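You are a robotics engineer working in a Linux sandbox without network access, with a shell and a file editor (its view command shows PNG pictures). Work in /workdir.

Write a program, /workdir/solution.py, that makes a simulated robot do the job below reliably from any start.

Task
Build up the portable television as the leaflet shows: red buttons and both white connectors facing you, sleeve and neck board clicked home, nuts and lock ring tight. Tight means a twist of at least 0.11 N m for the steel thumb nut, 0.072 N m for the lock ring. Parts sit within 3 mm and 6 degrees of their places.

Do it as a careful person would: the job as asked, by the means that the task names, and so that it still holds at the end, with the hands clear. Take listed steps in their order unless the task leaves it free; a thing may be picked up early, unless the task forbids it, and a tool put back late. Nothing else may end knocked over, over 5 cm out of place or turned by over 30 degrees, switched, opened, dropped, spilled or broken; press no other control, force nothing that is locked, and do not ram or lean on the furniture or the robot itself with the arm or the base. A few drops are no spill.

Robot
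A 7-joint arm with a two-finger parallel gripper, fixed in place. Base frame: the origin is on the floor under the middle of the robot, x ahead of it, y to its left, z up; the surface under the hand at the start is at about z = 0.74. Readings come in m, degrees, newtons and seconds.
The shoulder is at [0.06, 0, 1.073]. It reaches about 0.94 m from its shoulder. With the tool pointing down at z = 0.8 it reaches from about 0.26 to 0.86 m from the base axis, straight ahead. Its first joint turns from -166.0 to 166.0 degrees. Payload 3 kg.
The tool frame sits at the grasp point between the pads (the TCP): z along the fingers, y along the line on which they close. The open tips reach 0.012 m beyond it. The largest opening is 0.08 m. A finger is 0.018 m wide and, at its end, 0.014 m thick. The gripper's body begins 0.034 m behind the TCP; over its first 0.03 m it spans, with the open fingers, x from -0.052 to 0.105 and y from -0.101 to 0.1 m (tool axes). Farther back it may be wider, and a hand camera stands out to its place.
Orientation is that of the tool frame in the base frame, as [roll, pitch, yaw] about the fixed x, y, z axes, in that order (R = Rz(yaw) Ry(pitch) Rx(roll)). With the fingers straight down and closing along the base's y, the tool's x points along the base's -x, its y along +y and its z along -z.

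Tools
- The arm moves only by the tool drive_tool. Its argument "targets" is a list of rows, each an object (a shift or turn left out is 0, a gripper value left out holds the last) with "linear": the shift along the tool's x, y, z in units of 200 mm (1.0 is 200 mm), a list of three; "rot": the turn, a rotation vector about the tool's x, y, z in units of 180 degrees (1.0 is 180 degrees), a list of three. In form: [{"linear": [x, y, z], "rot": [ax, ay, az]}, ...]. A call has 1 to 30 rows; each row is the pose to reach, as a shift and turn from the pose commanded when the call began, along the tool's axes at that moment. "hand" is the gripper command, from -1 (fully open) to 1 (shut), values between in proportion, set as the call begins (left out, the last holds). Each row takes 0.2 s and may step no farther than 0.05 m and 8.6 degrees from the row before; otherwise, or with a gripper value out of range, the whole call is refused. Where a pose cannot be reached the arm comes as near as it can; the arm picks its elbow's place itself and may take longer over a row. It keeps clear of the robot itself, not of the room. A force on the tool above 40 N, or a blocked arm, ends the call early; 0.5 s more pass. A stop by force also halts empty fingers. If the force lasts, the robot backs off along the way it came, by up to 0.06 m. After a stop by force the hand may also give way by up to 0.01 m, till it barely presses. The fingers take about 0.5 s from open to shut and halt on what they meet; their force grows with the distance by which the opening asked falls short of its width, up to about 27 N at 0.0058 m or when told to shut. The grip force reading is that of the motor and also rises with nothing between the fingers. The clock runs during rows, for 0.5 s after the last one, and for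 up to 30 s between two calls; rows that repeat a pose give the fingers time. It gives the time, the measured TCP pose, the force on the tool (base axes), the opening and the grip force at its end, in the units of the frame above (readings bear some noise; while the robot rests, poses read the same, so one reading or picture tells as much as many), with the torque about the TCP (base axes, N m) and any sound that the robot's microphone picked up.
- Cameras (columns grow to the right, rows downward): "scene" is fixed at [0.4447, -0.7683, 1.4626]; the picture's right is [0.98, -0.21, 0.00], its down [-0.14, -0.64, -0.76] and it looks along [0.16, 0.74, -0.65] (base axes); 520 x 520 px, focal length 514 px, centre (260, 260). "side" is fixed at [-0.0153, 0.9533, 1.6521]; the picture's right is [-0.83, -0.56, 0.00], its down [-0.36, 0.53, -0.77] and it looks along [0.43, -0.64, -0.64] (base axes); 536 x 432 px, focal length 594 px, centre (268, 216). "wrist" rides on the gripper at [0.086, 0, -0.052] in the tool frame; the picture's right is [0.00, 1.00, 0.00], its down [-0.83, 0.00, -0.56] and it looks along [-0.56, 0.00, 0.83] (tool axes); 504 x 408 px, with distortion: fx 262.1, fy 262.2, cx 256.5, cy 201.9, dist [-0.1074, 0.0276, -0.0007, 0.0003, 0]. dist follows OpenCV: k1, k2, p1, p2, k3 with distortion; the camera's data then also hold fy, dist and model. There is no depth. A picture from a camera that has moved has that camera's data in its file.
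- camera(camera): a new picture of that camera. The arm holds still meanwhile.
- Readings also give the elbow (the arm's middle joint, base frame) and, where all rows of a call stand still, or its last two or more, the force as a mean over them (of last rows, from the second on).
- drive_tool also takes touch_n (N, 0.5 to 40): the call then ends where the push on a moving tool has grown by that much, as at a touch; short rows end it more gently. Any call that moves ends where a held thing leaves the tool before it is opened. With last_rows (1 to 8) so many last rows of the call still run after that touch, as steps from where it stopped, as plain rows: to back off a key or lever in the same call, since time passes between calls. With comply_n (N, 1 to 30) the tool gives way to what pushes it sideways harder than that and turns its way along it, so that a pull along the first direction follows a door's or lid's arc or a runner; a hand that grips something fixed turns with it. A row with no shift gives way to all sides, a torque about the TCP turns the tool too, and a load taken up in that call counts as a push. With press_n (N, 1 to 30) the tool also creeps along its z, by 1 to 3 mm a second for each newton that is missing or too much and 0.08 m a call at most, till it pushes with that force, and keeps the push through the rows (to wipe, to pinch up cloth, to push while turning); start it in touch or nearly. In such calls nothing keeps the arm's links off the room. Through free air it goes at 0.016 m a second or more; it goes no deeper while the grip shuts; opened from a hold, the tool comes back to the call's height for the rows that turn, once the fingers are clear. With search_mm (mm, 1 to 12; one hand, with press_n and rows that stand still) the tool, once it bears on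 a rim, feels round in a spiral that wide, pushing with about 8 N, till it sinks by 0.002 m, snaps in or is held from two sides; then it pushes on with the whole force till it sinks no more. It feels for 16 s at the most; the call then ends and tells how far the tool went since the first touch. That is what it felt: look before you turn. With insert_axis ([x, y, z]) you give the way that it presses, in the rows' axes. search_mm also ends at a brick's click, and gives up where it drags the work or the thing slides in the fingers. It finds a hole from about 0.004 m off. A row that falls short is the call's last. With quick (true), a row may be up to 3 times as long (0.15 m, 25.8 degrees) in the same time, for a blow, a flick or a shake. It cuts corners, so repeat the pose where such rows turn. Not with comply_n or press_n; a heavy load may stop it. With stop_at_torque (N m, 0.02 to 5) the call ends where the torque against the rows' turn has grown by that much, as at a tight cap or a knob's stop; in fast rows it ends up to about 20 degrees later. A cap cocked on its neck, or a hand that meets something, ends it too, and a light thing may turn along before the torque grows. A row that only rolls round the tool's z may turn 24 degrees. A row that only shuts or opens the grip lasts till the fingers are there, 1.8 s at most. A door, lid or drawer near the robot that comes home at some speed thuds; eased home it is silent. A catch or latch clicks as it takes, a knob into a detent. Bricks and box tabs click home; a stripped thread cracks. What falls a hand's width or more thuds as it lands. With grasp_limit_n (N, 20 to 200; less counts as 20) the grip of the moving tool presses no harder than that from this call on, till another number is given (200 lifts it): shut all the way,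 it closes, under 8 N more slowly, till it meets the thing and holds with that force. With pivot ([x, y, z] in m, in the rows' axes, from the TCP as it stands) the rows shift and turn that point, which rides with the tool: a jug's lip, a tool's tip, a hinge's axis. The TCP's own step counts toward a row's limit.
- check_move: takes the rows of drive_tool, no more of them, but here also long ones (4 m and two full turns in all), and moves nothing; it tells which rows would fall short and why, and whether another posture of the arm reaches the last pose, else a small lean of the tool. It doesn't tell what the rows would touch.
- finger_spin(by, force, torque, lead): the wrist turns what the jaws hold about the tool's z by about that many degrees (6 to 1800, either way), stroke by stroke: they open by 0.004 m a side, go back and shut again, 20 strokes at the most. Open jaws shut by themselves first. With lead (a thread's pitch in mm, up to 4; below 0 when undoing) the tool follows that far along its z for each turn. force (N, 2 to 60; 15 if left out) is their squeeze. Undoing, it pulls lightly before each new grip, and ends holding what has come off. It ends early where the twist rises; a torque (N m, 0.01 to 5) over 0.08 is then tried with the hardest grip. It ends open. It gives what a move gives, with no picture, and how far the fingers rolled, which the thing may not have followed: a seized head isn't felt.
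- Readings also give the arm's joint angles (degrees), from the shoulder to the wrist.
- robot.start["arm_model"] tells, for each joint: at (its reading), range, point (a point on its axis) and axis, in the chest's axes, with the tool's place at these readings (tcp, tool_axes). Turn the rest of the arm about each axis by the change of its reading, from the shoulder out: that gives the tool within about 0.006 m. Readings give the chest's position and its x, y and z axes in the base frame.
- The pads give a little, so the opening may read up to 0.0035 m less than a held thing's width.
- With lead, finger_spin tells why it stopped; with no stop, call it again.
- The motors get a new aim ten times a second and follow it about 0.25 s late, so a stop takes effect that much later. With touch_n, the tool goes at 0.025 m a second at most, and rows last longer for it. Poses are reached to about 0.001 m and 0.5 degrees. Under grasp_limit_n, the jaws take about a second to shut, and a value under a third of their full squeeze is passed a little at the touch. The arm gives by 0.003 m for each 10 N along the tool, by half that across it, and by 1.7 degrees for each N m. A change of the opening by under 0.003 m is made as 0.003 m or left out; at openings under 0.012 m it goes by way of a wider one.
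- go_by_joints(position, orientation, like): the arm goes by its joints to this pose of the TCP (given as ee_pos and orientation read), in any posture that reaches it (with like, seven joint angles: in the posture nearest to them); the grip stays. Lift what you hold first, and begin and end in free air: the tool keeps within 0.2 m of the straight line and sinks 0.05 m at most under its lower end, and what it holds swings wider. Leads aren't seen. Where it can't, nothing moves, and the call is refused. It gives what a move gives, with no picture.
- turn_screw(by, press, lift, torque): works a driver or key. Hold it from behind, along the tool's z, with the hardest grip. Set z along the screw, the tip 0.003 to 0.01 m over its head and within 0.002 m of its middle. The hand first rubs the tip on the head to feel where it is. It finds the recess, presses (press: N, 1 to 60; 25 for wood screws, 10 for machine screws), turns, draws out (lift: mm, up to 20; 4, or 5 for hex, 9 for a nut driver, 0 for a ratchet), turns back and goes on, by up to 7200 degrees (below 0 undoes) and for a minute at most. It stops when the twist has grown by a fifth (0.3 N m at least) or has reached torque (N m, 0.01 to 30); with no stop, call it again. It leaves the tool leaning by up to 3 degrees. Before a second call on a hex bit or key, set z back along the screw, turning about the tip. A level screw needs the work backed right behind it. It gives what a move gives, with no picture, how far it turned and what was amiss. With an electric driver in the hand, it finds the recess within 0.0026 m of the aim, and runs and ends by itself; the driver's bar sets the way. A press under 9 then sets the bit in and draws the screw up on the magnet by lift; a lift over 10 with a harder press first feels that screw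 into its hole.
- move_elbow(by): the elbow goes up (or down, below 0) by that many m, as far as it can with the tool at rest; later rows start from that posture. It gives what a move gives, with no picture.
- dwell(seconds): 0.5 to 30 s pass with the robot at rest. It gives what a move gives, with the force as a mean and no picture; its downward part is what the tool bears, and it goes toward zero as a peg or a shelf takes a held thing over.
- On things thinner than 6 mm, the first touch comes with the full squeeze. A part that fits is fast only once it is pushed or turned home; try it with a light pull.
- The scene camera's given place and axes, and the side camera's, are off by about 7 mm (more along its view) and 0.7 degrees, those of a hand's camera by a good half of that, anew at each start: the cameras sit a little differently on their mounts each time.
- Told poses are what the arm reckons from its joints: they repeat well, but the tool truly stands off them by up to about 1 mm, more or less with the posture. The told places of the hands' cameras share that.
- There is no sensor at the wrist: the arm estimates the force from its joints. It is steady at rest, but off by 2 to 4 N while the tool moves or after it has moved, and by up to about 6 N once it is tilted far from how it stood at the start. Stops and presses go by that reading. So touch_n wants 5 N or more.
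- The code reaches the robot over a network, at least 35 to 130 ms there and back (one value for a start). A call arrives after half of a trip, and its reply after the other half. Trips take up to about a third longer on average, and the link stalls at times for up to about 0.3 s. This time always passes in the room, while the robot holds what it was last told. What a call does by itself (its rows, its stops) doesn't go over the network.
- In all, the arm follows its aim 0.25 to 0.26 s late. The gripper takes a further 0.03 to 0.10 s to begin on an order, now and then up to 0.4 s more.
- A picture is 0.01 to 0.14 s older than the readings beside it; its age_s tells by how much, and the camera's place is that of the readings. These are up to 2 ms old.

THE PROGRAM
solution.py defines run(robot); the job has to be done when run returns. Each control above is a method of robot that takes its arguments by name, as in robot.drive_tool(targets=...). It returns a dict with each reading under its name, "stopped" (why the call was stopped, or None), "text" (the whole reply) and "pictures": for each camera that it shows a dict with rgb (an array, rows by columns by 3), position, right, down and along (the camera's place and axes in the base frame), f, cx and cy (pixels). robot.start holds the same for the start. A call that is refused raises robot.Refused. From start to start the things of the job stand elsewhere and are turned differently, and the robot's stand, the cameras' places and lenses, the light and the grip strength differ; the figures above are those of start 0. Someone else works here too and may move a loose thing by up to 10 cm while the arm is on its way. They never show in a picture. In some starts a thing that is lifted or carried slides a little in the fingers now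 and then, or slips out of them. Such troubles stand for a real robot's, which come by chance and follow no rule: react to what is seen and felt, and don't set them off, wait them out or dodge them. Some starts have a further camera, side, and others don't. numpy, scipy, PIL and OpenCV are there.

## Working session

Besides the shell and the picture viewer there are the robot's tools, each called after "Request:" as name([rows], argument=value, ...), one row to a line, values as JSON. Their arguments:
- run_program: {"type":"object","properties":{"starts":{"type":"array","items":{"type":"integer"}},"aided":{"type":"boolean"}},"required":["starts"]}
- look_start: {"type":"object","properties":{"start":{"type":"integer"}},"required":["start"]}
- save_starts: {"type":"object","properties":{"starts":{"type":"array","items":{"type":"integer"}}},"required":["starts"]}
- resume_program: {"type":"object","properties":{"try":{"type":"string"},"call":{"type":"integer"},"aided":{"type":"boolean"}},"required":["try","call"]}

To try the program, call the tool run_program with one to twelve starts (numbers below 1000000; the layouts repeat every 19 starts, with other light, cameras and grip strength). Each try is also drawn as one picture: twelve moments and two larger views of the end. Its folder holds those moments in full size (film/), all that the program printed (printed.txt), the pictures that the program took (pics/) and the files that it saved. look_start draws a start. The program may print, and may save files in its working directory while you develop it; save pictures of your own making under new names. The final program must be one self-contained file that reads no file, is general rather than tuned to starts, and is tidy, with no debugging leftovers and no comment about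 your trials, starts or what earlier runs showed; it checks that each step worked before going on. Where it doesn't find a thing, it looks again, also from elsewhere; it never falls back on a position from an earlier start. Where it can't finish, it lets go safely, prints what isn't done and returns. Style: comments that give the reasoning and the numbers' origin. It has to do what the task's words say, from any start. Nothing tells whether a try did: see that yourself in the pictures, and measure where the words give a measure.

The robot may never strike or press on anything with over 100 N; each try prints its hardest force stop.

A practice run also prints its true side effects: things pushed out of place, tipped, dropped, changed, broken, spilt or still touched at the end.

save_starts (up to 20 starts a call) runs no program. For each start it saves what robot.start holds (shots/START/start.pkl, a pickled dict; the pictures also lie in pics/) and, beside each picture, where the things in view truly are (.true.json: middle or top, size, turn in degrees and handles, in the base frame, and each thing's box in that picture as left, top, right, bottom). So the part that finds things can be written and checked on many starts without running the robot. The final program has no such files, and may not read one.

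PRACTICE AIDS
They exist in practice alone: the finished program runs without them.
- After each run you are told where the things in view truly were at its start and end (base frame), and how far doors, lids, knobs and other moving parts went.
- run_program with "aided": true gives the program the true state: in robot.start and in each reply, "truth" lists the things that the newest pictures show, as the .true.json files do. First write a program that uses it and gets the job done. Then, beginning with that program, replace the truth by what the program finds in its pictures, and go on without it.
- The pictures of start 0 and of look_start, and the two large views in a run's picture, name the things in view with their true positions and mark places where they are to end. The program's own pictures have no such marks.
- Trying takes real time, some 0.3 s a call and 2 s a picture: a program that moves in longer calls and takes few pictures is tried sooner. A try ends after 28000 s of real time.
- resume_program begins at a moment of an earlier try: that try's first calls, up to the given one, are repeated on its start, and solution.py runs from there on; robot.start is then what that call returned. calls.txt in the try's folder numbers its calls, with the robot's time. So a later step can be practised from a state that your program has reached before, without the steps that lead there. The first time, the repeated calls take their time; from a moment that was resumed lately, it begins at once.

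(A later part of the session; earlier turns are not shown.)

```bash
cd /workdir && for d in runs/061*; do echo == $d; grep -E "SPIN" $d/log.txt | tail -7 | sed -e "s/the twist at the wrist //" -e "s/'force': 30, //" | cut -c1-200; done; sed -n '/^\[319 /,/^\[330 /p;/^\[381 /,/^\[390 /p' runs/061_start28/log.txt | cut -c1-300; sed -n '317,330p' runs/061_start28/calls.txt | cut -c1-400
```

```text
== runs/061_start20
[628 p64 1084s] SPIN {'by': 85.0, 'torque': 0.18} ['torque: [0.22, -0.01, -0.06]', 'fingers rolled: 85.0']
[631 p64 1100s] SPIN {'by': 85.0, 'torque': 0.18} ['torque: [0.26, -0.2, 0.05]', 'fingers rolled: 42.0', 'stopped: rose to the torque asked for']
[634 p64 1114s] SPIN {'by': 85.0, 'torque': 0.18} ['torque: [0.27, -0.06, -0.02]', 'fingers rolled: 1.0', 'stopped: rose to the torque asked for']
[642 p66 1132s] SPIN {'by': 30, 'torque': 0.072} ['torque: [0.23, -0.17, -0.04]', 'fingers rolled: 0.0', 'stopped: rose to the torque asked for']
[647 p67 1147s] SPIN {'by': 30, 'torque': 0.1} ['torque: [0.13, -0.12, -0.06]', 'fingers rolled: 0.0', 'stopped: rose to the torque asked for']
[652 p68 1161s] SPIN {'by': 30, 'torque': 0.13} ['torque: [0.13, 0.12, -0.08]', 'fingers rolled: 0.0', 'stopped: rose to the torque asked for']
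[657 p69 1176s] SPIN {'by': 30, 'torque': 0.16} ['torque: [0.25, -0.09, -0.06]', 'fingers rolled: 0.0', 'stopped: rose to the torque asked for']
== runs/061_start21
[708 p80 1204s] SPIN {'by': 85.0, 'torque': 0.18} ['torque: [0.21, -0.34, -0.13]', 'fingers rolled: 85.0']
[711 p80 1221s] SPIN {'by': 85.0, 'torque': 0.18} ['torque: [0.05, -0.23, -0.1]', 'fingers rolled: 42.0', 'stopped: rose to the torque asked for']
[714 p80 1234s] SPIN {'by': 85.0, 'torque': 0.18} ['torque: [0.01, 0.01, 0.07]', 'fingers rolled: 1.0', 'stopped: rose to the torque asked for']
[722 p82 1252s] SPIN {'by': 30, 'torque': 0.072} ['torque: [0.28, -0.13, -0.16]', 'fingers rolled: 0.0', 'stopped: rose to the torque asked for']
[727 p83 1267s] SPIN {'by': 30, 'torque': 0.1} ['torque: [0.02, -0.1, 0.0]', 'fingers rolled: 0.0', 'stopped: rose to the torque asked for']
[732 p84 1282s] SPIN {'by': 30, 'torque': 0.13} ['torque: [0.05, -0.2, -0.06]', 'fingers rolled: 0.0', 'stopped: rose to the torque asked for']
[737 p85 1297s] SPIN {'by': 30, 'torque': 0.16} ['torque: [-0.09, -0.09, 0.12]', 'fingers rolled: 0.0', 'stopped: rose to the torque asked for']
== runs/061_start26
[606 p64 1019s] SPIN {'by': 85.0, 'torque': 0.18} ['torque: [0.2, 0.03, 0.0]', 'fingers rolled: 85.0']
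[609 p64 1035s] SPIN {'by': 85.0, 'torque': 0.18} ['torque: [0.03, 0.07, 0.07]', 'fingers rolled: 42.0', 'stopped: rose to the torque asked for']
[612 p64 1048s] SPIN {'by': 85.0, 'torque': 0.18} ['torque: [0.09, -0.09, 0.05]', 'fingers rolled: 2.0', 'stopped: rose to the torque asked for']
[620 p66 1066s] SPIN {'by': 30, 'torque': 0.072} ['torque: [0.28, 0.0, 0.04]', 'fingers rolled: 0.0', 'stopped: rose to the torque asked for']
[625 p67 1079s] SPIN {'by': 30, 'torque': 0.1} ['torque: [0.08, -0.01, -0.06]', 'fingers rolled: 1.0', 'stopped: rose to the torque asked for']
[630 p68 1094s] SPIN {'by': 30, 'torque': 0.13} ['torque: [0.02, 0.0, -0.07]', 'fingers rolled: 0.0', 'stopped: rose to the torque asked for']
[635 p69 1108s] SPIN {'by': 30, 'torque': 0.16} ['torque: [0.2, -0.1, -0.12]', 'fingers rolled: 0.0', 'stopped: rose to the torque asked for']
== runs/061_start28
[819 p109 1420s] SPIN {'by': 85.0, 'torque': 0.18} ['torque: [0.25, -0.36, 0.15]', 'fingers rolled: 85.0']
[822 p109 1436s] SPIN {'by': 85.0, 'torque': 0.18} ['torque: [0.15, -0.34, 0.15]', 'fingers rolled: 41.0', 'stopped: rose to the torque asked for']
[825 p109 1449s] SPIN {'by': 85.0, 'torque': 0.18} ['torque: [0.15, -0.08, 0.08]', 'fingers rolled: 1.0', 'stopped: rose to the torque asked for']
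[833 p111 1466s] SPIN {'by': 30, 'torque': 0.072} ['torque: [0.28, -0.25, 0.05]', 'fingers rolled: 0.0', 'stopped: rose to the torque asked for']
[838 p112 1480s] SPIN {'by': 30, 'torque': 0.1} ['torque: [0.11, -0.31, 0.14]', 'fingers rolled: 0.0', 'stopped: rose to the torque asked for']
[843 p113 1494s] SPIN {'by': 30, 'torque': 0.13} ['torque: [0.09, -0.24, 0.06]', 'fingers rolled: 1.0', 'stopped: rose to the torque asked for']
[848 p114 1508s] SPIN {'by': 30, 'torque': 0.16} ['torque: [-0.05, -0.3, 0.1]', 'fingers rolled: 1.0', 'stopped: rose to the torque asked for']
[319 p29 529s] SPIN {'by': 85.0, 'force': 30, 'torque': 0.22} ['torque: [0.18, -0.03, 0.05]', 'fingers rolled: 85.0']
[322 p29 547s] SPIN {'by': 85.0, 'force': 30, 'torque': 0.22} ['torque: [0.11, -0.17, 0.07]', 'fingers rolled: 85.0']
[325 p29 556s] SPIN {'by': 85.0, 'force': 30, 'torque': 0.22} ['torque: [0.18, -0.12, -0.05]', 'fingers rolled: 85.0']
[325 p29 556s]      * finger_spin ['stopped: the arm was blocked'] [ 675.5 -224.2  775.3] [0.6 0.2 0.9]
[325 p29 556s]  !! mount the arm met something
[325 p29 556s]  > let_go
[327 p29 558s]  > survey
[358 p39 598s]   fit television 10 0.45 [ 1.9 -0.7  0.   0.   0.  -0.2] 
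[358 p39 598s]   fit television 10 0.46 [ 0.5  0.6  0.   0.   0.  -0.3] 
[371 p43 614s]   fit television 14 0.50 [-0.  -0.1  0.   0.   0.   0. ] 
[371 p43 614s]   find degaussing loop 14 0.79 [577.  163.9 740.  169. ] 
[371 p43 614s]   find neck board 14 0.46 [ 834.4   33.4  740.  -130.7] 
[371 p43 614s]   find yoke 14 0.49 [748.3 255.8 740.    0.1] 
[371 p43 614s]   find white ring 14 0.61 [ 555.9 -409.2  760.     0.2] 
[371 p43 614s]   find white ring 14 0.60 [ 636.  -479.2  760.     0.1] 
[371 p43 614s]   find blue ring 14 0.51 [ 635.8 -339.2  760.     0.1] 
[371 p43 614s]   find blue ring 14 0.47 [ 556.  -479.2  760.     0.1] 
[371 p43 614s]   find brown ring 14 0.37 [ 555.9 -339.2  760.    -0.3] 
[371 p43 614s]   find brown ring 14 0.36 [ 635.3 -409.   760.    -0.8] 
[371 p43 614s]   find lock ring 14 0.52 [ 753.9 -542.4  740.     0. ] 
[371 p43 614s]   find sleeve 14 0.47 [ 793.3 -428.5  740.     0. ] 
[371 p43 614s]   find clamp 14 0.35 [ 615.7 -548.6  740.   178.6] 
[371 p43 614s]  > mount thumb nut
[377 p43 653s]   < grip w 16.8 F [-0.6 -1.1  0.6] yaw 52 tilt 0 foot [  49.8 -145.3   18.9]
[381 p43 665s] SPIN {'by': 85.0, 'force': 30, 'torque': 0.22} ['torque: [0.21, -0.14, 0.12]', 'fingers rolled: 85.0']
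[381 p43 665s] SPIN {'by': 85.0, 'force': 30, 'torque': 0.22} ['torque: [0.21, -0.14, 0.12]', 'fingers rolled: 85.0']
[384 p43 675s] SPIN {'by': 85.0, 'force': 30, 'torque': 0.22} ['torque: [0.05, -0.36, 0.15]', 'fingers rolled: 85.0']
[384 p43 675s] SPIN {'by': 85.0, 'force': 30, 'torque': 0.22} ['torque: [0.05, -0.36, 0.15]', 'fingers rolled: 85.0']
[387 p43 684s] SPIN {'by': 85.0, 'force': 30, 'torque': 0.22} ['torque: [-0.03, -0.39, -0.02]', 'fingers rolled: 85.0']
[387 p43 684s] SPIN {'by': 85.0, 'force': 30, 'torque': 0.22} ['torque: [-0.03, -0.39, -0.02]', 'fingers rolled: 85.0']
[387 p43 684s]      * finger_spin ['stopped: the arm was blocked'] [ 675.4 -224.1  775.4] [-2.5  1.   0.2]
[387 p43 684s]      * finger_spin ['stopped: the arm was blocked'] [ 675.4 -224.1  775.4] [-2.5  1.   0.2]
[387 p43 684s]  !! mount the arm met something
[387 p43 684s]  !! mount the arm met something
[387 p43 684s]  > let_go
[387 p43 684s]  > let_go
[389 p43 686s]  > survey
[389 p43 686s]  > survey
[420 p53 726s]   fit television 10 0.44 [ 2.2 -0.2  0.   0.   0.  -0.2] 
[420 p53 726s]   fit television 10 0.44 [ 2.2 -0.2  0.   0.   0.  -0.2] 
[420 p53 726s]   fit television 10 0.45 [ 0.3  0.6  0.   0.   0.  -0.1] 
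[420 p53 726s]   fit television 10 0.45 [ 0.3  0.6  0.   0.   0.  -0.1] 
[433 p57 740s]   fit television 14 0.50 [-0.1 -0.   0.   0.   0.   0. ] 
[433 p57 740s]   fit television 14 0.50 [-0.1 -0.   0.   0.   0.   0. ] 
[433 p57 740s]   find degaussing loop 14 0.80 [577. 164. 740. 169.] 
[433 p57 740s]   find degaussing loop 14 0.80 [577. 164. 740. 169.] 
[433 p57 740s]   find neck board 14 0.47 [ 834.3   33.4  740.  -130.7] 
[433 p57 740s]   find neck board 14 0.47 [ 834.3   33.4  740.  -130.7] 
[433 p57 740s]   find yoke 14 0.49 [748.4 255.9 740.    0.1] 
[433 p57 740s]   find yoke 14 0.49 [748.4 255.9 740.    0.1] 
[433 p57 740s]   find white ring 14 0.60 [ 555.9 -409.3  760.     0.2] 
[433 p57 740s]   find white ring 14 0.60 [ 555.9 -409.3  760.     0.2] 
[433 p57 740s]   find white ring 14 0.60 [ 636.1 -479.2  760.     0.2] 
[433 p57 740s]   find white ring 14 0.60 [ 636.1 -479.2  760.     0.2] 
[433 p57 740s]   find blue ring 14 0.51 [ 635.9 -339.1  760.    -0. ] 
[433 p57 740s]   find blue ring 14 0.51 [ 635.9 -339.1  760.    -0. ] 
[433 p57 740s]   find blue ring 14 0.46 [ 556.  -479.2  760.     0.1] 
[433 p57 740s]   find blue ring 14 0.46 [ 556.  -479.2  760.     0.1] 
[433 p57 740s]   find brown ring 14 0.37 [ 556.1 -339.2  760.    -0.5] 
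[433 p57 740s]   find brown ring 14 0.37 [ 556.1 -339.2  760.    -0.5] 
[433 p57 740s]   find brown ring 14 0.36 [ 635.4 -408.9  760.    -0.3] 
[433 p57 740s]   find brown ring 14 0.36 [ 635.4 -408.9  760.    -0.3] 
[433 p57 740s]   find lock ring 14 0.52 [ 753.8 -542.6  740.     0. ] 
[433 p57 740s]   find lock ring 14 0.52 [ 753.8 -542.6  740.     0. ] 
[433 p57 740s]   find sleeve 14 0.47 [ 793.3 -428.5  740.     0. ] 
[433 p57 740s]   find sleeve 14 0.47 [ 793.3 -428.5  740.     0. ] 
[433 p57 740s]   find clamp 14 0.35 [ 615.6 -548.6  740.   179. ] 
[433 p57 740s]   find clamp 14 0.35 [ 615.6 -548.6  740.   179. ] 
[433 p57 740s]  > mount thumb nut
[433 p57 740s]  > mount thumb nut
[439 p57 780s]   < grip w 16.8 F [-1.2 -0.7  2.9] yaw 52 tilt 0 foot [  49.7 -145.5   18.8]
[439 p57 780s]   < grip w 16.8 F [-1.2 -0.7  2.9] yaw 52 tilt 0 foot [  49.7 -145.5   18.8]
[443 p57 797s] SPIN {'by': 85.0, 'force': 30, 'torque': 0.22} ['torque: [-0.01, -0.14, 0.25]', 'fingers rolled: 41.0', 'stopped: the twist at the wrist rose to the torque asked for']
[443 p57 797s] SPIN {'by': 85.0, 'force': 30, 'torque': 0.22} ['torque: [-0.01, -0.14, 0.25]', 'fingers rolled: 41.0', 'stopped: the twist at the wrist rose to the torque asked for']
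[443 p57 797s]      * finger_spin ['stopped: the twist at the wrist rose to the torque asked for'] [ 675.4 -223.4  775.1] [0.1 0.5 1.3]
[443 p57 797s]      * finger_spin ['stopped: the twist at the wrist rose to the torque asked for'] [ 675.4 -223.4  775.1] [0.1 0.5 1.3]
[446 p57 806s] SPIN {'by': 85.0, 'force': 30, 'torque': 0.22} ['torque: [-0.15, -0.23, 0.15]', 'fingers rolled: 85.0']
[446 p57 806s] SPIN {'by': 85.0, 'force': 30, 'torque': 0.22} ['torque: [-0.15, -0.23, 0.15]', 'fingers rolled: 85.0']
[449 p57 823s] SPIN {'by': 85.0, 'force': 30, 'torque': 0.22} ['torque: [0.06, -0.1, -0.01]', 'fingers rolled: 85.0']
[449 p57 823s] SPIN {'by': 85.0, 'force': 30, 'torque': 0.22} ['torque: [0.06, -0.1, -0.01]', 'fingers rolled: 85.0']
[452 p57 842s] SPIN {'by': 85.0, 'force': 30, 'torque': 0.22} ['torque: [0.03, -0.41, 0.14]', 'fingers rolled: 85.0']
[452 p57 842s] SPIN {'by': 85.0, 'force': 30, 'torque': 0.22} ['torque: [0.03, -0.41, 0.14]', 'fingers rolled: 85.0']
[455 p57 855s] SPIN {'by': 85.0, 'force': 30, 'torque': 0.165} ['torque: [0.0, -0.1, 0.08]', 'fingers rolled: 2.0', 'stopped: the twist at the wrist rose to the torque asked for']
[455 p57 855s] SPIN {'by': 85.0, 'force': 30, 'torque': 0.165} ['torque: [0.0, -0.1, 0.08]', 'fingers rolled: 2.0', 'stopped: the twist at the wrist rose to the torque asked for']
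[455 p57 855s]      * finger_spin ['stopped: the twist at the wrist rose to the torque asked for'] [ 675.1 -221.9  775.3] [-0.5  1.4  2. ]
[455 p57 855s]      * finger_spin ['stopped: the twist at the wrist rose to the torque asked for'] [ 675.1 -221.9  775.3] [-0.5  1.4  2. ]
[458 p58 857s]   fit television 1 0.54 [ 2.4  1.2  0.   0.   0.  -0.5] 
[458 p58 857s]   fit television 1 0.54 [ 2.4  1.2  0.   0.   0.  -0.5] 
[458 p58 857s]   fit thumb nut 1 0.67 [ 0.7  1.   0.5 -0.6  1.2 -0. ] true [0.5 0.6 0.3] yaw 0 tilt 0
[458 p58 857s]   fit thumb nut 1 0.67 [ 0.7  1.   0.5 -0.6  1.2 -0. ] true [0.5 0.6 0.3] yaw 0 tilt 0
[463 p59 870s] SPIN {'by': 30, 'force': 30, 'torque': 0.11} ['torque: [0.12, -0.22, 0.05]', 'fingers rolled: 2.0', 'stopped: the twist at the wrist rose to the torque asked for']
[463 p59 870s] SPIN {'by': 30, 'force': 30, 'torque': 0.11} ['torque: [0.12, -0.22, 0.05]', 'fingers rolled: 2.0', 'stopped: the twist at the wrist rose to the torque asked for']
[463 p59 870s]      * finger_spin ['stopped: the twist at the wrist rose to the torque asked for'] [ 675.9 -222.9  775.1] [-1.2 -0.5  0.8]
[463 p59 870s]      * finger_spin ['stopped: the twist at the wrist rose to the torque asked for'] [ 675.9 -222.9  775.1] [-1.2 -0.5  0.8]
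[468 p60 884s] SPIN {'by': 30, 'force': 30, 'torque': 0.13} ['torque: [0.13, -0.14, 0.12]', 'fingers rolled: 2.0', 'stopped: the twist at the wrist rose to the torque asked for']
[468 p60 884s] SPIN {'by': 30, 'force': 30, 'torque': 0.13} ['torque: [0.13, -0.14, 0.12]', 'fingers rolled: 2.0', 'stopped: the twist at the wrist rose to the torque asked for']
[468 p60 884s]      * finger_spin ['stopped: the twist at the wrist rose to the torque asked for'] [ 675.6 -223.1  775.1] [-1.7 -1.1 -0.8]
[468 p60 884s]      * finger_spin ['stopped: the twist at the wrist rose to the torque asked for'] [ 675.6 -223.1  775.1] [-1.7 -1.1 -0.8]
[473 p61 897s] SPIN {'by': 30, 'force': 30, 'torque': 0.16} ['torque: [-0.03, -0.24, 0.2]', 'fingers rolled: 2.0', 'stopped: the twist at the wrist rose to the torque asked for']
[473 p61 897s] SPIN {'by': 30, 'force': 30, 'torque': 0.16} ['torque: [-0.03, -0.24, 0.2]', 'fingers rolled: 2.0', 'stopped: the twist at the wrist rose to the torque asked for']
[473 p61 897s]      * finger_spin ['stopped: the twist at the wrist rose to the torque asked for'] [ 674.8 -222.7  775.5] [-1.   1.7 -0.6]
[473 p61 897s]      * finger_spin ['stopped: the twist at the wrist rose to the torque asked for'] [ 674.8 -222.7  775.5] [-1.   1.7 -0.6]
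[478 p62 910s] SPIN {'by': 30, 'force': 30, 'torque': 0.19} ['torque: [-0.06, -0.17, 0.1]', 'fingers rolled: 2.0', 'stopped: the twist at the wrist rose to the torque asked for']
[478 p62 910s] SPIN {'by': 30, 'force': 30, 'torque': 0.19} ['torque: [-0.06, -0.17, 0.1]', 'fingers rolled: 2.0', 'stopped: the twist at the wrist rose to the torque asked for']
[478 p62 910s]      * finger_spin ['stopped: the twist at the wrist rose to the torque asked for'] [ 674.5 -223.   775.4] [-1.   0.9  0.5]
[478 p62 910s]      * finger_spin ['stopped: the twist at the wrist rose to the torque asked for'] [ 674.5 -223.   775.4] [-1.   0.9  0.5]
[480 p63 911s] RETRY thumb nut [(0.11, True, 0.0), (0.13, True, 0.0), (0.16, True, 0.0), (0.19, True, 0.0)] 
[480 p63 911s] RETRY thumb nut [(0.11, True, 0.0), (0.13, True, 0.0), (0.16, True, 0.0), (0.19, True, 0.0)] 
[481 p63 912s]  > mount yoke
[481 p63 912s]  > mount yoke
[486 p64 919s]   track yoke 0.07 [-1.4  1.3  0.   0.   0.   0.2] true [53.  -2.6  0. ] yaw 1 tilt 0
[486 p64 919s]   track yoke 0.07 [-1.4  1.3  0.   0.   0.   0.2] true [53.  -2.6  0. ] yaw 1 tilt 0
[486 p64 919s]   aim yoke -136
[486 p64 919s]   aim yoke -136
[486 p64 919s]   track yoke 0.09 [-0.4 -0.3  0.   0.   0.   1.8] true [-34.7  40.    0. ] yaw 135 tilt 0
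[486 p64 919s]   track yoke 0.09 [-0.4 -0.3  0.   0.   0.   1.8] true [-34.7  40.    0. ] yaw 135 tilt 0
[486 p64 919s]  !! mount it is not where it was
[486 p64 919s]  !! mount it is not where it was
[486 p64 919s]  > let_go
[486 p64 919s]  > let_go
[488 p64 922s]  > survey
< truncated lines 154-304 >
...F [-0.2  0.7  0.4] yaw -1 tilt 0 foot [ -0.1  -0.6 192.7]
[669 p94 1208s]   fit television 1 0.52 [-0.1 -0.2  0.   0.   0.   0. ] 
[669 p94 1208s]   fit television 1 0.52 [-0.1 -0.2  0.   0.   0.   0. ] 
[669 p94 1208s]   fit brown ring 1 0.48 [ 0.4 -0.6 -0.1 -0.3  0.7  0.2] true [-0.2 -1.3  0.5] yaw -0 tilt 0
[669 p94 1208s]   fit brown ring 1 0.48 [ 0.4 -0.6 -0.1 -0.3  0.7  0.2] true [-0.2 -1.3  0.5] yaw -0 tilt 0
[669 p94 1208s]   spin brown ring -0 true [-0.6 -0.7  0.5] yaw -0 tilt 0
[669 p94 1208s]   spin brown ring -0 true [-0.6 -0.7  0.5] yaw -0 tilt 0
[669 p94 1208s]  > mount blue ring
[669 p94 1208s]  > mount blue ring
[674 p95 1214s]   track blue ring 0.70 [-0.4 -0.1  0.   0.   0.  -0.1] true [-0.6 -0.5  0. ] yaw -0 tilt 0
[674 p95 1214s]   track blue ring 0.70 [-0.4 -0.1  0.   0.   0.  -0.1] true [-0.6 -0.5  0. ] yaw -0 tilt 0
[674 p95 1214s]   track blue ring 0.70 [-0.  0.  0.  0.  0.  0.] true [-0.6 -0.5  0. ] yaw -0 tilt 0
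[674 p95 1214s]   track blue ring 0.70 [-0.  0.  0.  0.  0.  0.] true [-0.6 -0.5  0. ] yaw -0 tilt 0
[677 p95 1219s]   < grip w 40.9 F [-1.3 -2.   3. ] yaw 0 tilt 0 foot [ -67.5 -402.7   20. ]
[677 p95 1219s]   < grip w 40.9 F [-1.3 -2.   3. ] yaw 0 tilt 0 foot [ -67.5 -402.7   20. ]
[683 p96 1226s]   fit television 1 0.50 [0.2 0.1 0.  0.  0.  0. ] 
[683 p96 1226s]   fit television 1 0.50 [0.2 0.1 0.  0.  0.  0. ] 
[683 p96 1226s]   track blue ring 0.53 [ 0.2 -0.1 -0.3 -0.   0.   0. ] true [ 0.2 -0.3  0.6] yaw -0 tilt 0
[683 p96 1226s]   track blue ring 0.53 [ 0.2 -0.1 -0.3 -0.   0.   0. ] true [ 0.2 -0.3  0.6] yaw -0 tilt 0
[683 p96 1226s]   spin blue ring -0 true [-0.2 -0.3 -0.6] yaw -0 tilt 0
[683 p96 1226s]   spin blue ring -0 true [-0.2 -0.3 -0.6] yaw -0 tilt 0
[685 p96 1232s]   < lower w 40.9 F [-1.  -0.1  0.9] yaw -1 tilt 0 foot [  0.4   0.  192.5]
[685 p96 1232s]   < lower w 40.9 F [-1.  -0.1  0.9] yaw -1 tilt 0 foot [  0.4   0.  192.5]
[689 p97 1235s]   fit television 1 0.51 [-0.1 -0.1  0.   0.   0.  -0. ] 
[689 p97 1235s]   fit television 1 0.51 [-0.1 -0.1  0.   0.   0.  -0. ] 
[689 p97 1235s]   fit blue ring 1 0.51 [ 0.6 -0.1 -0.1  0.3  0.1  0.3] true [-0.2 -0.3  0.5] yaw -0 tilt 0
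[689 p97 1235s]   fit blue ring 1 0.51 [ 0.6 -0.1 -0.1  0.3  0.1  0.3] true [-0.2 -0.3  0.5] yaw -0 tilt 0
[689 p97 1235s]   spin blue ring -0 true [-0.8 -0.3  0.6] yaw -1 tilt 0
[689 p97 1235s]   spin blue ring -0 true [-0.8 -0.3  0.6] yaw -1 tilt 0
[689 p97 1235s]  > mount blue ring
[689 p97 1235s]  > mount blue ring
[694 p98 1241s]   track blue ring 0.70 [-0.3 -0.2  0.   0.   0.  -0. ] true [-0.6 -0.6  0. ] yaw -0 tilt 0
[694 p98 1241s]   track blue ring 0.70 [-0.3 -0.2  0.   0.   0.  -0. ] true [-0.6 -0.6  0. ] yaw -0 tilt 0
[694 p98 1241s]   track blue ring 0.70 [0. 0. 0. 0. 0. 0.] true [-0.6 -0.6  0. ] yaw -0 tilt 0
[694 p98 1241s]   track blue ring 0.70 [0. 0. 0. 0. 0. 0.] true [-0.6 -0.6  0. ] yaw -0 tilt 0
[697 p98 1245s]   < grip w 40.9 F [ 0.1 -1.1  2.3] yaw -0 tilt 0 foot [  10.7 -261.6   20. ]
[697 p98 1245s]   < grip w 40.9 F [ 0.1 -1.1  2.3] yaw -0 tilt 0 foot [  10.7 -261.6   20. ]
[703 p99 1251s]   fit television 1 0.49 [0.2 0.2 0.  0.  0.  0.1] 
[703 p99 1251s]   fit television 1 0.49 [0.2 0.2 0.  0.  0.  0.1] 
[703 p99 1251s]   track blue ring 0.52 [ 0.4  0.1 -0.2  0.   0.   0. ] true [ 0.1 -0.4  0.1] yaw -0 tilt 0
[703 p99 1251s]   track blue ring 0.52 [ 0.4  0.1 -0.2  0.   0.   0. ] true [ 0.1 -0.4  0.1] yaw -0 tilt 0
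[703 p99 1251s]   spin blue ring -0 true [-0.1 -0.4 -0.1] yaw -0 tilt 0
[703 p99 1251s]   spin blue ring -0 true [-0.1 -0.4 -0.1] yaw -0 tilt 0
[705 p99 1257s]   < lower w 40.9 F [-1.   0.5  0.4] yaw -1 tilt 0 foot [  0.3   0.2 192.1]
[705 p99 1257s]   < lower w 40.9 F [-1.   0.5  0.4] yaw -1 tilt 0 foot [  0.3   0.2 192.1]
[709 p100 1260s]   fit television 1 0.53 [-0.1 -0.1  0.   0.   0.   0. ] 
[709 p100 1260s]   fit television 1 0.53 [-0.1 -0.1  0.   0.   0.   0. ] 
[709 p100 1260s]   fit blue ring 1 0.57 [ 0.5 -0.2 -0.4  0.1  0.1  0.1] true [-0.2 -0.3  0.5] yaw -0 tilt 0
[709 p100 1260s]   fit blue ring 1 0.57 [ 0.5 -0.2 -0.4  0.1  0.1  0.1] true [-0.2 -0.3  0.5] yaw -0 tilt 0
[709 p100 1260s]   spin blue ring 0 true [-0.7 -0.1  0.9] yaw -0 tilt 0
[709 p100 1260s]   spin blue ring 0 true [-0.7 -0.1  0.9] yaw -0 tilt 0
[709 p100 1260s]  > mount white ring
[709 p100 1260s]  > mount white ring
[714 p101 1267s]   track white ring 0.73 [-0.1 -0.3  0.   0.   0.  -0.2] true [-1.1 -0.4  0. ] yaw 0 tilt 0
[714 p101 1267s]   track white ring 0.73 [-0.1 -0.3  0.   0.   0.  -0.2] true [-1.1 -0.4  0. ] yaw 0 tilt 0
[714 p101 1267s]   track white ring 0.73 [-0. -0.  0.  0.  0.  0.] true [-1.1 -0.4  0. ] yaw 0 tilt 0
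[714 p101 1267s]   track white ring 0.73 [-0. -0.  0.  0.  0.  0.] true [-1.1 -0.4  0. ] yaw 0 tilt 0
[717 p101 1272s]   < grip w 40.9 F [-1.  -1.8 -0.5] yaw 0 tilt 0 foot [  12.9 -401.7   20. ]
[717 p101 1272s]   < grip w 40.9 F [-1.  -1.8 -0.5] yaw 0 tilt 0 foot [  12.9 -401.7   20. ]
[723 p102 1278s]   fit television 1 0.52 [-0.1  0.   0.   0.   0.   0. ] 
[723 p102 1278s]   fit television 1 0.52 [-0.1  0.   0.   0.   0.   0. ] 
[723 p102 1278s]   track white ring 0.51 [ 0.4 -0.3 -0.2  0.   0.  -0. ] true [ 0.  -0.1 -0.1] yaw -0 tilt 0
[723 p102 1278s]   track white ring 0.51 [ 0.4 -0.3 -0.2  0.   0.  -0. ] true [ 0.  -0.1 -0.1] yaw -0 tilt 0
[723 p102 1278s]   spin white ring 0 true [-0.  -0.1  0.1] yaw -0 tilt 0
[723 p102 1278s]   spin white ring 0 true [-0.  -0.1  0.1] yaw -0 tilt 0
[725 p102 1284s]   < lower w 40.9 F [-0.6 -0.2  2.4] yaw -1 tilt 0 foot [  0.5   0.2 193. ]
[725 p102 1284s]   < lower w 40.9 F [-0.6 -0.2  2.4] yaw -1 tilt 0 foot [  0.5   0.2 193. ]
[729 p103 1287s]   fit television 1 0.52 [ 0.2 -0.1  0.   0.   0.   0. ] 
[729 p103 1287s]   fit television 1 0.52 [ 0.2 -0.1  0.   0.   0.   0. ] 
[729 p103 1287s]   fit white ring 1 0.50 [ 0.1 -0.   0.2 -0.6 -0.7  0.2] true [-0.2 -0.3 -0.5] yaw -0 tilt 0
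[729 p103 1287s]   fit white ring 1 0.50 [ 0.1 -0.   0.2 -0.6 -0.7  0.2] true [-0.2 -0.3 -0.5] yaw -0 tilt 0
[729 p103 1287s]   spin white ring 0 true [-0.3 -0.3 -0.7] yaw -0 tilt 0
[729 p103 1287s]   spin white ring 0 true [-0.3 -0.3 -0.7] yaw -0 tilt 0
[729 p103 1287s]  > mount white ring
[729 p103 1287s]  > mount white ring
[734 p104 1293s]   track white ring 0.74 [ 0.1 -0.1  0.   0.   0.  -0.2] true [-1.  -0.6  0. ] yaw 0 tilt 0
[734 p104 1293s]   track white ring 0.74 [ 0.1 -0.1  0.   0.   0.  -0.2] true [-1.  -0.6  0. ] yaw 0 tilt 0
[734 p104 1293s]   track white ring 0.74 [ 0. -0.  0.  0.  0. -0.] true [-1.  -0.6  0. ] yaw 0 tilt 0
[734 p104 1293s]   track white ring 0.74 [ 0. -0.  0.  0.  0. -0.] true [-1.  -0.6  0. ] yaw 0 tilt 0
[737 p104 1298s]   < grip w 40.9 F [-1.   2.2  2.3] yaw -0 tilt 0 foot [ -68.  -332.7   20. ]
[737 p104 1298s]   < grip w 40.9 F [-1.   2.2  2.3] yaw -0 tilt 0 foot [ -68.  -332.7   20. ]
[743 p105 1303s]   fit television 1 0.51 [0.2 0.  0.  0.  0.  0. ] 
[743 p105 1303s]   fit television 1 0.51 [0.2 0.  0.  0.  0.  0. ] 
[743 p105 1303s]   track white ring 0.49 [ 0.3 -0.3 -0.5  0.   0.  -0. ] true [ 0.2 -0.5  0.8] yaw -0 tilt 0
[743 p105 1303s]   track white ring 0.49 [ 0.3 -0.3 -0.5  0.   0.  -0. ] true [ 0.2 -0.5  0.8] yaw -0 tilt 0
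[743 p105 1303s]   spin white ring 0 true [-0.2 -0.5 -0.8] yaw -0 tilt 0
[743 p105 1303s]   spin white ring 0 true [-0.2 -0.5 -0.8] yaw -0 tilt 0
[745 p105 1309s]   < lower w 40.9 F [-1.  -0.8  1.4] yaw -1 tilt 0 foot [  0.2   0.2 195.5]
[745 p105 1309s]   < lower w 40.9 F [-1.  -0.8  1.4] yaw -1 tilt 0 foot [  0.2   0.2 195.5]
[749 p106 1312s]   fit television 1 0.52 [ 0.2  0.   0.   0.   0.  -0. ] 
[749 p106 1312s]   fit television 1 0.52 [ 0.2  0.   0.   0.   0.  -0. ] 
[749 p106 1312s]   fit white ring 1 0.63 [ 0.3  0.3 -0.1  0.   0.3  0.1] true [-0.2 -0.3 -0.5] yaw -0 tilt 0
[749 p106 1312s]   fit white ring 1 0.63 [ 0.3  0.3 -0.1  0.   0.3  0.1] true [-0.2 -0.3 -0.5] yaw -0 tilt 0
[749 p106 1312s]   spin white ring -0 true [-0.5 -0.6 -0.4] yaw -0 tilt 0
[749 p106 1312s]   spin white ring -0 true [-0.5 -0.6 -0.4] yaw -0 tilt 0
[749 p106 1312s]  > square_up white ring 0
[749 p106 1312s]  > square_up white ring 0
[757 p106 1324s]  > mount lock ring
[757 p106 1324s]  > mount lock ring
[762 p107 1335s]   track lock ring 0.75 [-1.2  0.4  0.   0.   0.   0. ] true [-0.8 -0.9  0. ] yaw 0 tilt 0
[762 p107 1335s]   track lock ring 0.75 [-1.2  0.4  0.   0.   0.   0. ] true [-0.8 -0.9  0. ] yaw 0 tilt 0
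[765 p107 1339s]   < grip w 38.6 F [-1.1  1.5  0.3] yaw 135 tilt 35 foot [ 130.4 -462.8    0. ]
[765 p107 1339s]   < grip w 38.6 F [-1.1  1.5  0.3] yaw 135 tilt 35 foot [ 130.4 -462.8    0. ]
[767 p107 1341s]  > put_down lock ring
[767 p107 1341s]  > put_down lock ring
[777 p108 1356s]   track lock ring 0.77 [-0.3  0.9  0.   0.  -0.  -0. ] true [ 1.6 -1.2  0. ] yaw 0 tilt 0
[777 p108 1356s]   track lock ring 0.77 [-0.3  0.9  0.   0.  -0.  -0. ] true [ 1.6 -1.2  0. ] yaw 0 tilt 0
[780 p108 1360s]   < grip w 39.1 F [-1.3 -0.9 -0.6] yaw -0 tilt 0 foot [-223.2 -325.4    0. ]
[780 p108 1360s]   < grip w 39.1 F [-1.3 -0.9 -0.6] yaw -0 tilt 0 foot [-223.2 -325.4    0. ]
[786 p109 1366s]   fit television 1 0.51 [-0.   0.   0.   0.   0.   0.1] 
[786 p109 1366s]   fit television 1 0.51 [-0.   0.   0.   0.   0.   0.1] 
[786 p109 1366s]   track lock ring 0.45 [ 0.4  0.  -0.3  0.   0.  -0. ] true [ 1.1 -0.   0.5] yaw 0 tilt 0
[786 p109 1366s]   track lock ring 0.45 [ 0.4  0.  -0.3  0.   0.  -0. ] true [ 1.1 -0.   0.5] yaw 0 tilt 0
[788 p109 1372s]      * drive_tool ['stopped in row 19: touch'] [627.5 -77.2 955.1] [-1.2  1.3  0.9]
[788 p109 1372s]      * drive_tool ['stopped in row 19: touch'] [627.5 -77.2 955.1] [-1.2  1.3  0.9]
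[791 p109 1375s]   < thread True [ 3.7 -3.1  0.5] rise 0.0
[791 p109 1375s]   < thread True [ 3.7 -3.1  0.5] rise 0.0
[791 p109 1375s]   < lower w 38.9 F [ 3.7 -3.1  0.5] yaw 21 tilt 0 foot [ -0.1   0.  199.5]
[791 p109 1375s]   < lower w 38.9 F [ 3.7 -3.1  0.5] yaw 21 tilt 0 foot [ -0.1   0.  199.5]
[819 p109 1420s] SPIN {'by': 85.0, 'force': 30, 'torque': 0.18} ['torque: [0.25, -0.36, 0.15]', 'fingers rolled: 85.0']
[819 p109 1420s] SPIN {'by': 85.0, 'force': 30, 'torque': 0.18} ['torque: [0.25, -0.36, 0.15]', 'fingers rolled: 85.0']
[822 p109 1436s] SPIN {'by': 85.0, 'force': 30, 'torque': 0.18} ['torque: [0.15, -0.34, 0.15]', 'fingers rolled: 41.0', 'stopped: the twist at the wrist rose to the torque asked for']
[822 p109 1436s] SPIN {'by': 85.0, 'force': 30, 'torque': 0.18} ['torque: [0.15, -0.34, 0.15]', 'fingers rolled: 41.0', 'stopped: the twist at the wrist rose to the torque asked for']
[822 p109 1436s]      * finger_spin ['stopped: the twist at the wrist rose to the torque asked for'] [628.2 -77.7 951.2] [-2.3 -1.   0.3]
[822 p109 1436s]      * finger_spin ['stopped: the twist at the wrist rose to the torque asked for'] [628.2 -77.7 951.2] [-2.3 -1.   0.3]
[825 p109 1449s] SPIN {'by': 85.0, 'force': 30, 'torque': 0.18} ['torque: [0.15, -0.08, 0.08]', 'fingers rolled: 1.0', 'stopped: the twist at the wrist rose to the torque asked for']
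[825 p109 1449s] SPIN {'by': 85.0, 'force': 30, 'torque': 0.18} ['torque: [0.15, -0.08, 0.08]', 'fingers rolled: 1.0', 'stopped: the twist at the wrist rose to the torque asked for']
[825 p109 1449s]      * finger_spin ['stopped: the twist at the wrist rose to the torque asked for'] [628.1 -77.8 951.1] [ 0.6 -0.8  0.1]
[825 p109 1449s]      * finger_spin ['stopped: the twist at the wrist rose to the torque asked for'] [628.1 -77.8 951.1] [ 0.6 -0.8  0.1]
[828 p110 1451s]   fit television 1 0.52 [0.2 0.1 0.  0.  0.  0.1] 
[828 p110 1451s]   fit television 1 0.52 [0.2 0.1 0.  0.  0.  0.1] 
[828 p110 1451s]   fit lock ring 1 0.54 [-0.   0.5 -0.7 -0.6 -0.3  0. ] true [-0.2 -0.3 -0.4] yaw 0 tilt 0
[828 p110 1451s]   fit lock ring 1 0.54 [-0.   0.5 -0.7 -0.6 -0.3  0. ] true [-0.2 -0.3 -0.4] yaw 0 tilt 0
[833 p111 1466s] SPIN {'by': 30, 'force': 30, 'torque': 0.072} ['torque: [0.28, -0.25, 0.05]', 'fingers rolled: 0.0', 'stopped: the twist at the wrist rose to the torque asked for']
[833 p111 1466s] SPIN {'by': 30, 'force': 30, 'torque': 0.072} ['torque: [0.28, -0.25, 0.05]', 'fingers rolled: 0.0', 'stopped: the twist at the wrist rose to the torque asked for']
[833 p111 1466s]      * finger_spin ['stopped: the twist at the wrist rose to the torque asked for'] [628.1 -77.7 951.2] [-1.4 -2.5  0.1]
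[833 p111 1466s]      * finger_spin ['stopped: the twist at the wrist rose to the torque asked for'] [628.1 -77.7 951.2] [-1.4 -2.5  0.1]
[838 p112 1480s] SPIN {'by': 30, 'force': 30, 'torque': 0.1} ['torque: [0.11, -0.31, 0.14]', 'fingers rolled: 0.0', 'stopped: the twist at the wrist rose to the torque asked for']
[838 p112 1480s] SPIN {'by': 30, 'force': 30, 'torque': 0.1} ['torque: [0.11, -0.31, 0.14]', 'fingers rolled: 0.0', 'stopped: the twist at the wrist rose to the torque asked for']
[838 p112 1480s]      * finger_spin ['stopped: the twist at the wrist rose to the torque asked for'] [628.2 -77.7 951.2] [-2.2 -0.3  0.4]
[838 p112 1480s]      * finger_spin ['stopped: the twist at the wrist rose to the torque asked for'] [628.2 -77.7 951.2] [-2.2 -0.3  0.4]
[843 p113 1494s] SPIN {'by': 30, 'force': 30, 'torque': 0.13} ['torque: [0.09, -0.24, 0.06]', 'fingers rolled: 1.0', 'stopped: the twist at the wrist rose to the torque asked for']
[843 p113 1494s] SPIN {'by': 30, 'force': 30, 'torque': 0.13} ['torque: [0.09, -0.24, 0.06]', 'fingers rolled: 1.0', 'stopped: the twist at the wrist rose to the torque asked for']
[843 p113 1494s]      * finger_spin ['stopped: the twist at the wrist rose to the torque asked for'] [628.  -77.7 951.3] [-1.1  0.2  0.6]
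[843 p113 1494s]      * finger_spin ['stopped: the twist at the wrist rose to the torque asked for'] [628.  -77.7 951.3] [-1.1  0.2  0.6]
[848 p114 1508s] SPIN {'by': 30, 'force': 30, 'torque': 0.16} ['torque: [-0.05, -0.3, 0.1]', 'fingers rolled: 1.0', 'stopped: the twist at the wrist rose to the torque asked for']
[848 p114 1508s] SPIN {'by': 30, 'force': 30, 'torque': 0.16} ['torque: [-0.05, -0.3, 0.1]', 'fingers rolled: 1.0', 'stopped: the twist at the wrist rose to the torque asked for']
[848 p114 1508s]      * finger_spin ['stopped: the twist at the wrist rose to the torque asked for'] [628.1 -77.7 951.4] [-2.3  0.7  1.6]
[848 p114 1508s]      * finger_spin ['stopped: the twist at the wrist rose to the torque asked for'] [628.1 -77.7 951.4] [-2.3  0.7  1.6]
[850 p115 1510s] RETRY lock ring [(0.072, True, 3.0), (0.1, True, 5.0), (0.13, True, 6.0), (0.16, True, 7.0)] [-91.0, -91.0, -91.0, -91.0, -91.0, -91.0]
[850 p115 1510s] RETRY lock ring [(0.072, True, 3.0), (0.1, True, 5.0), (0.13, True, 6.0), (0.16, True, 7.0)] [-91.0, -91.0, -91.0, -91.0, -91.0, -91.0]
317 520.5 s drive_tool
318 522.1 s drive_tool
319 529.0 s finger_spin
320 529.8 s drive_tool
321 531.1 s drive_tool
322 547.3 s finger_spin
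323 548.1 s drive_tool
324 549.2 s drive_tool
325 556.5 s finger_spin
326 557.4 s drive_tool
327 558.4 s drive_tool
328 560.1 s drive_tool
329 563.3 s go_by_joints
330 564.4 s dwell
```

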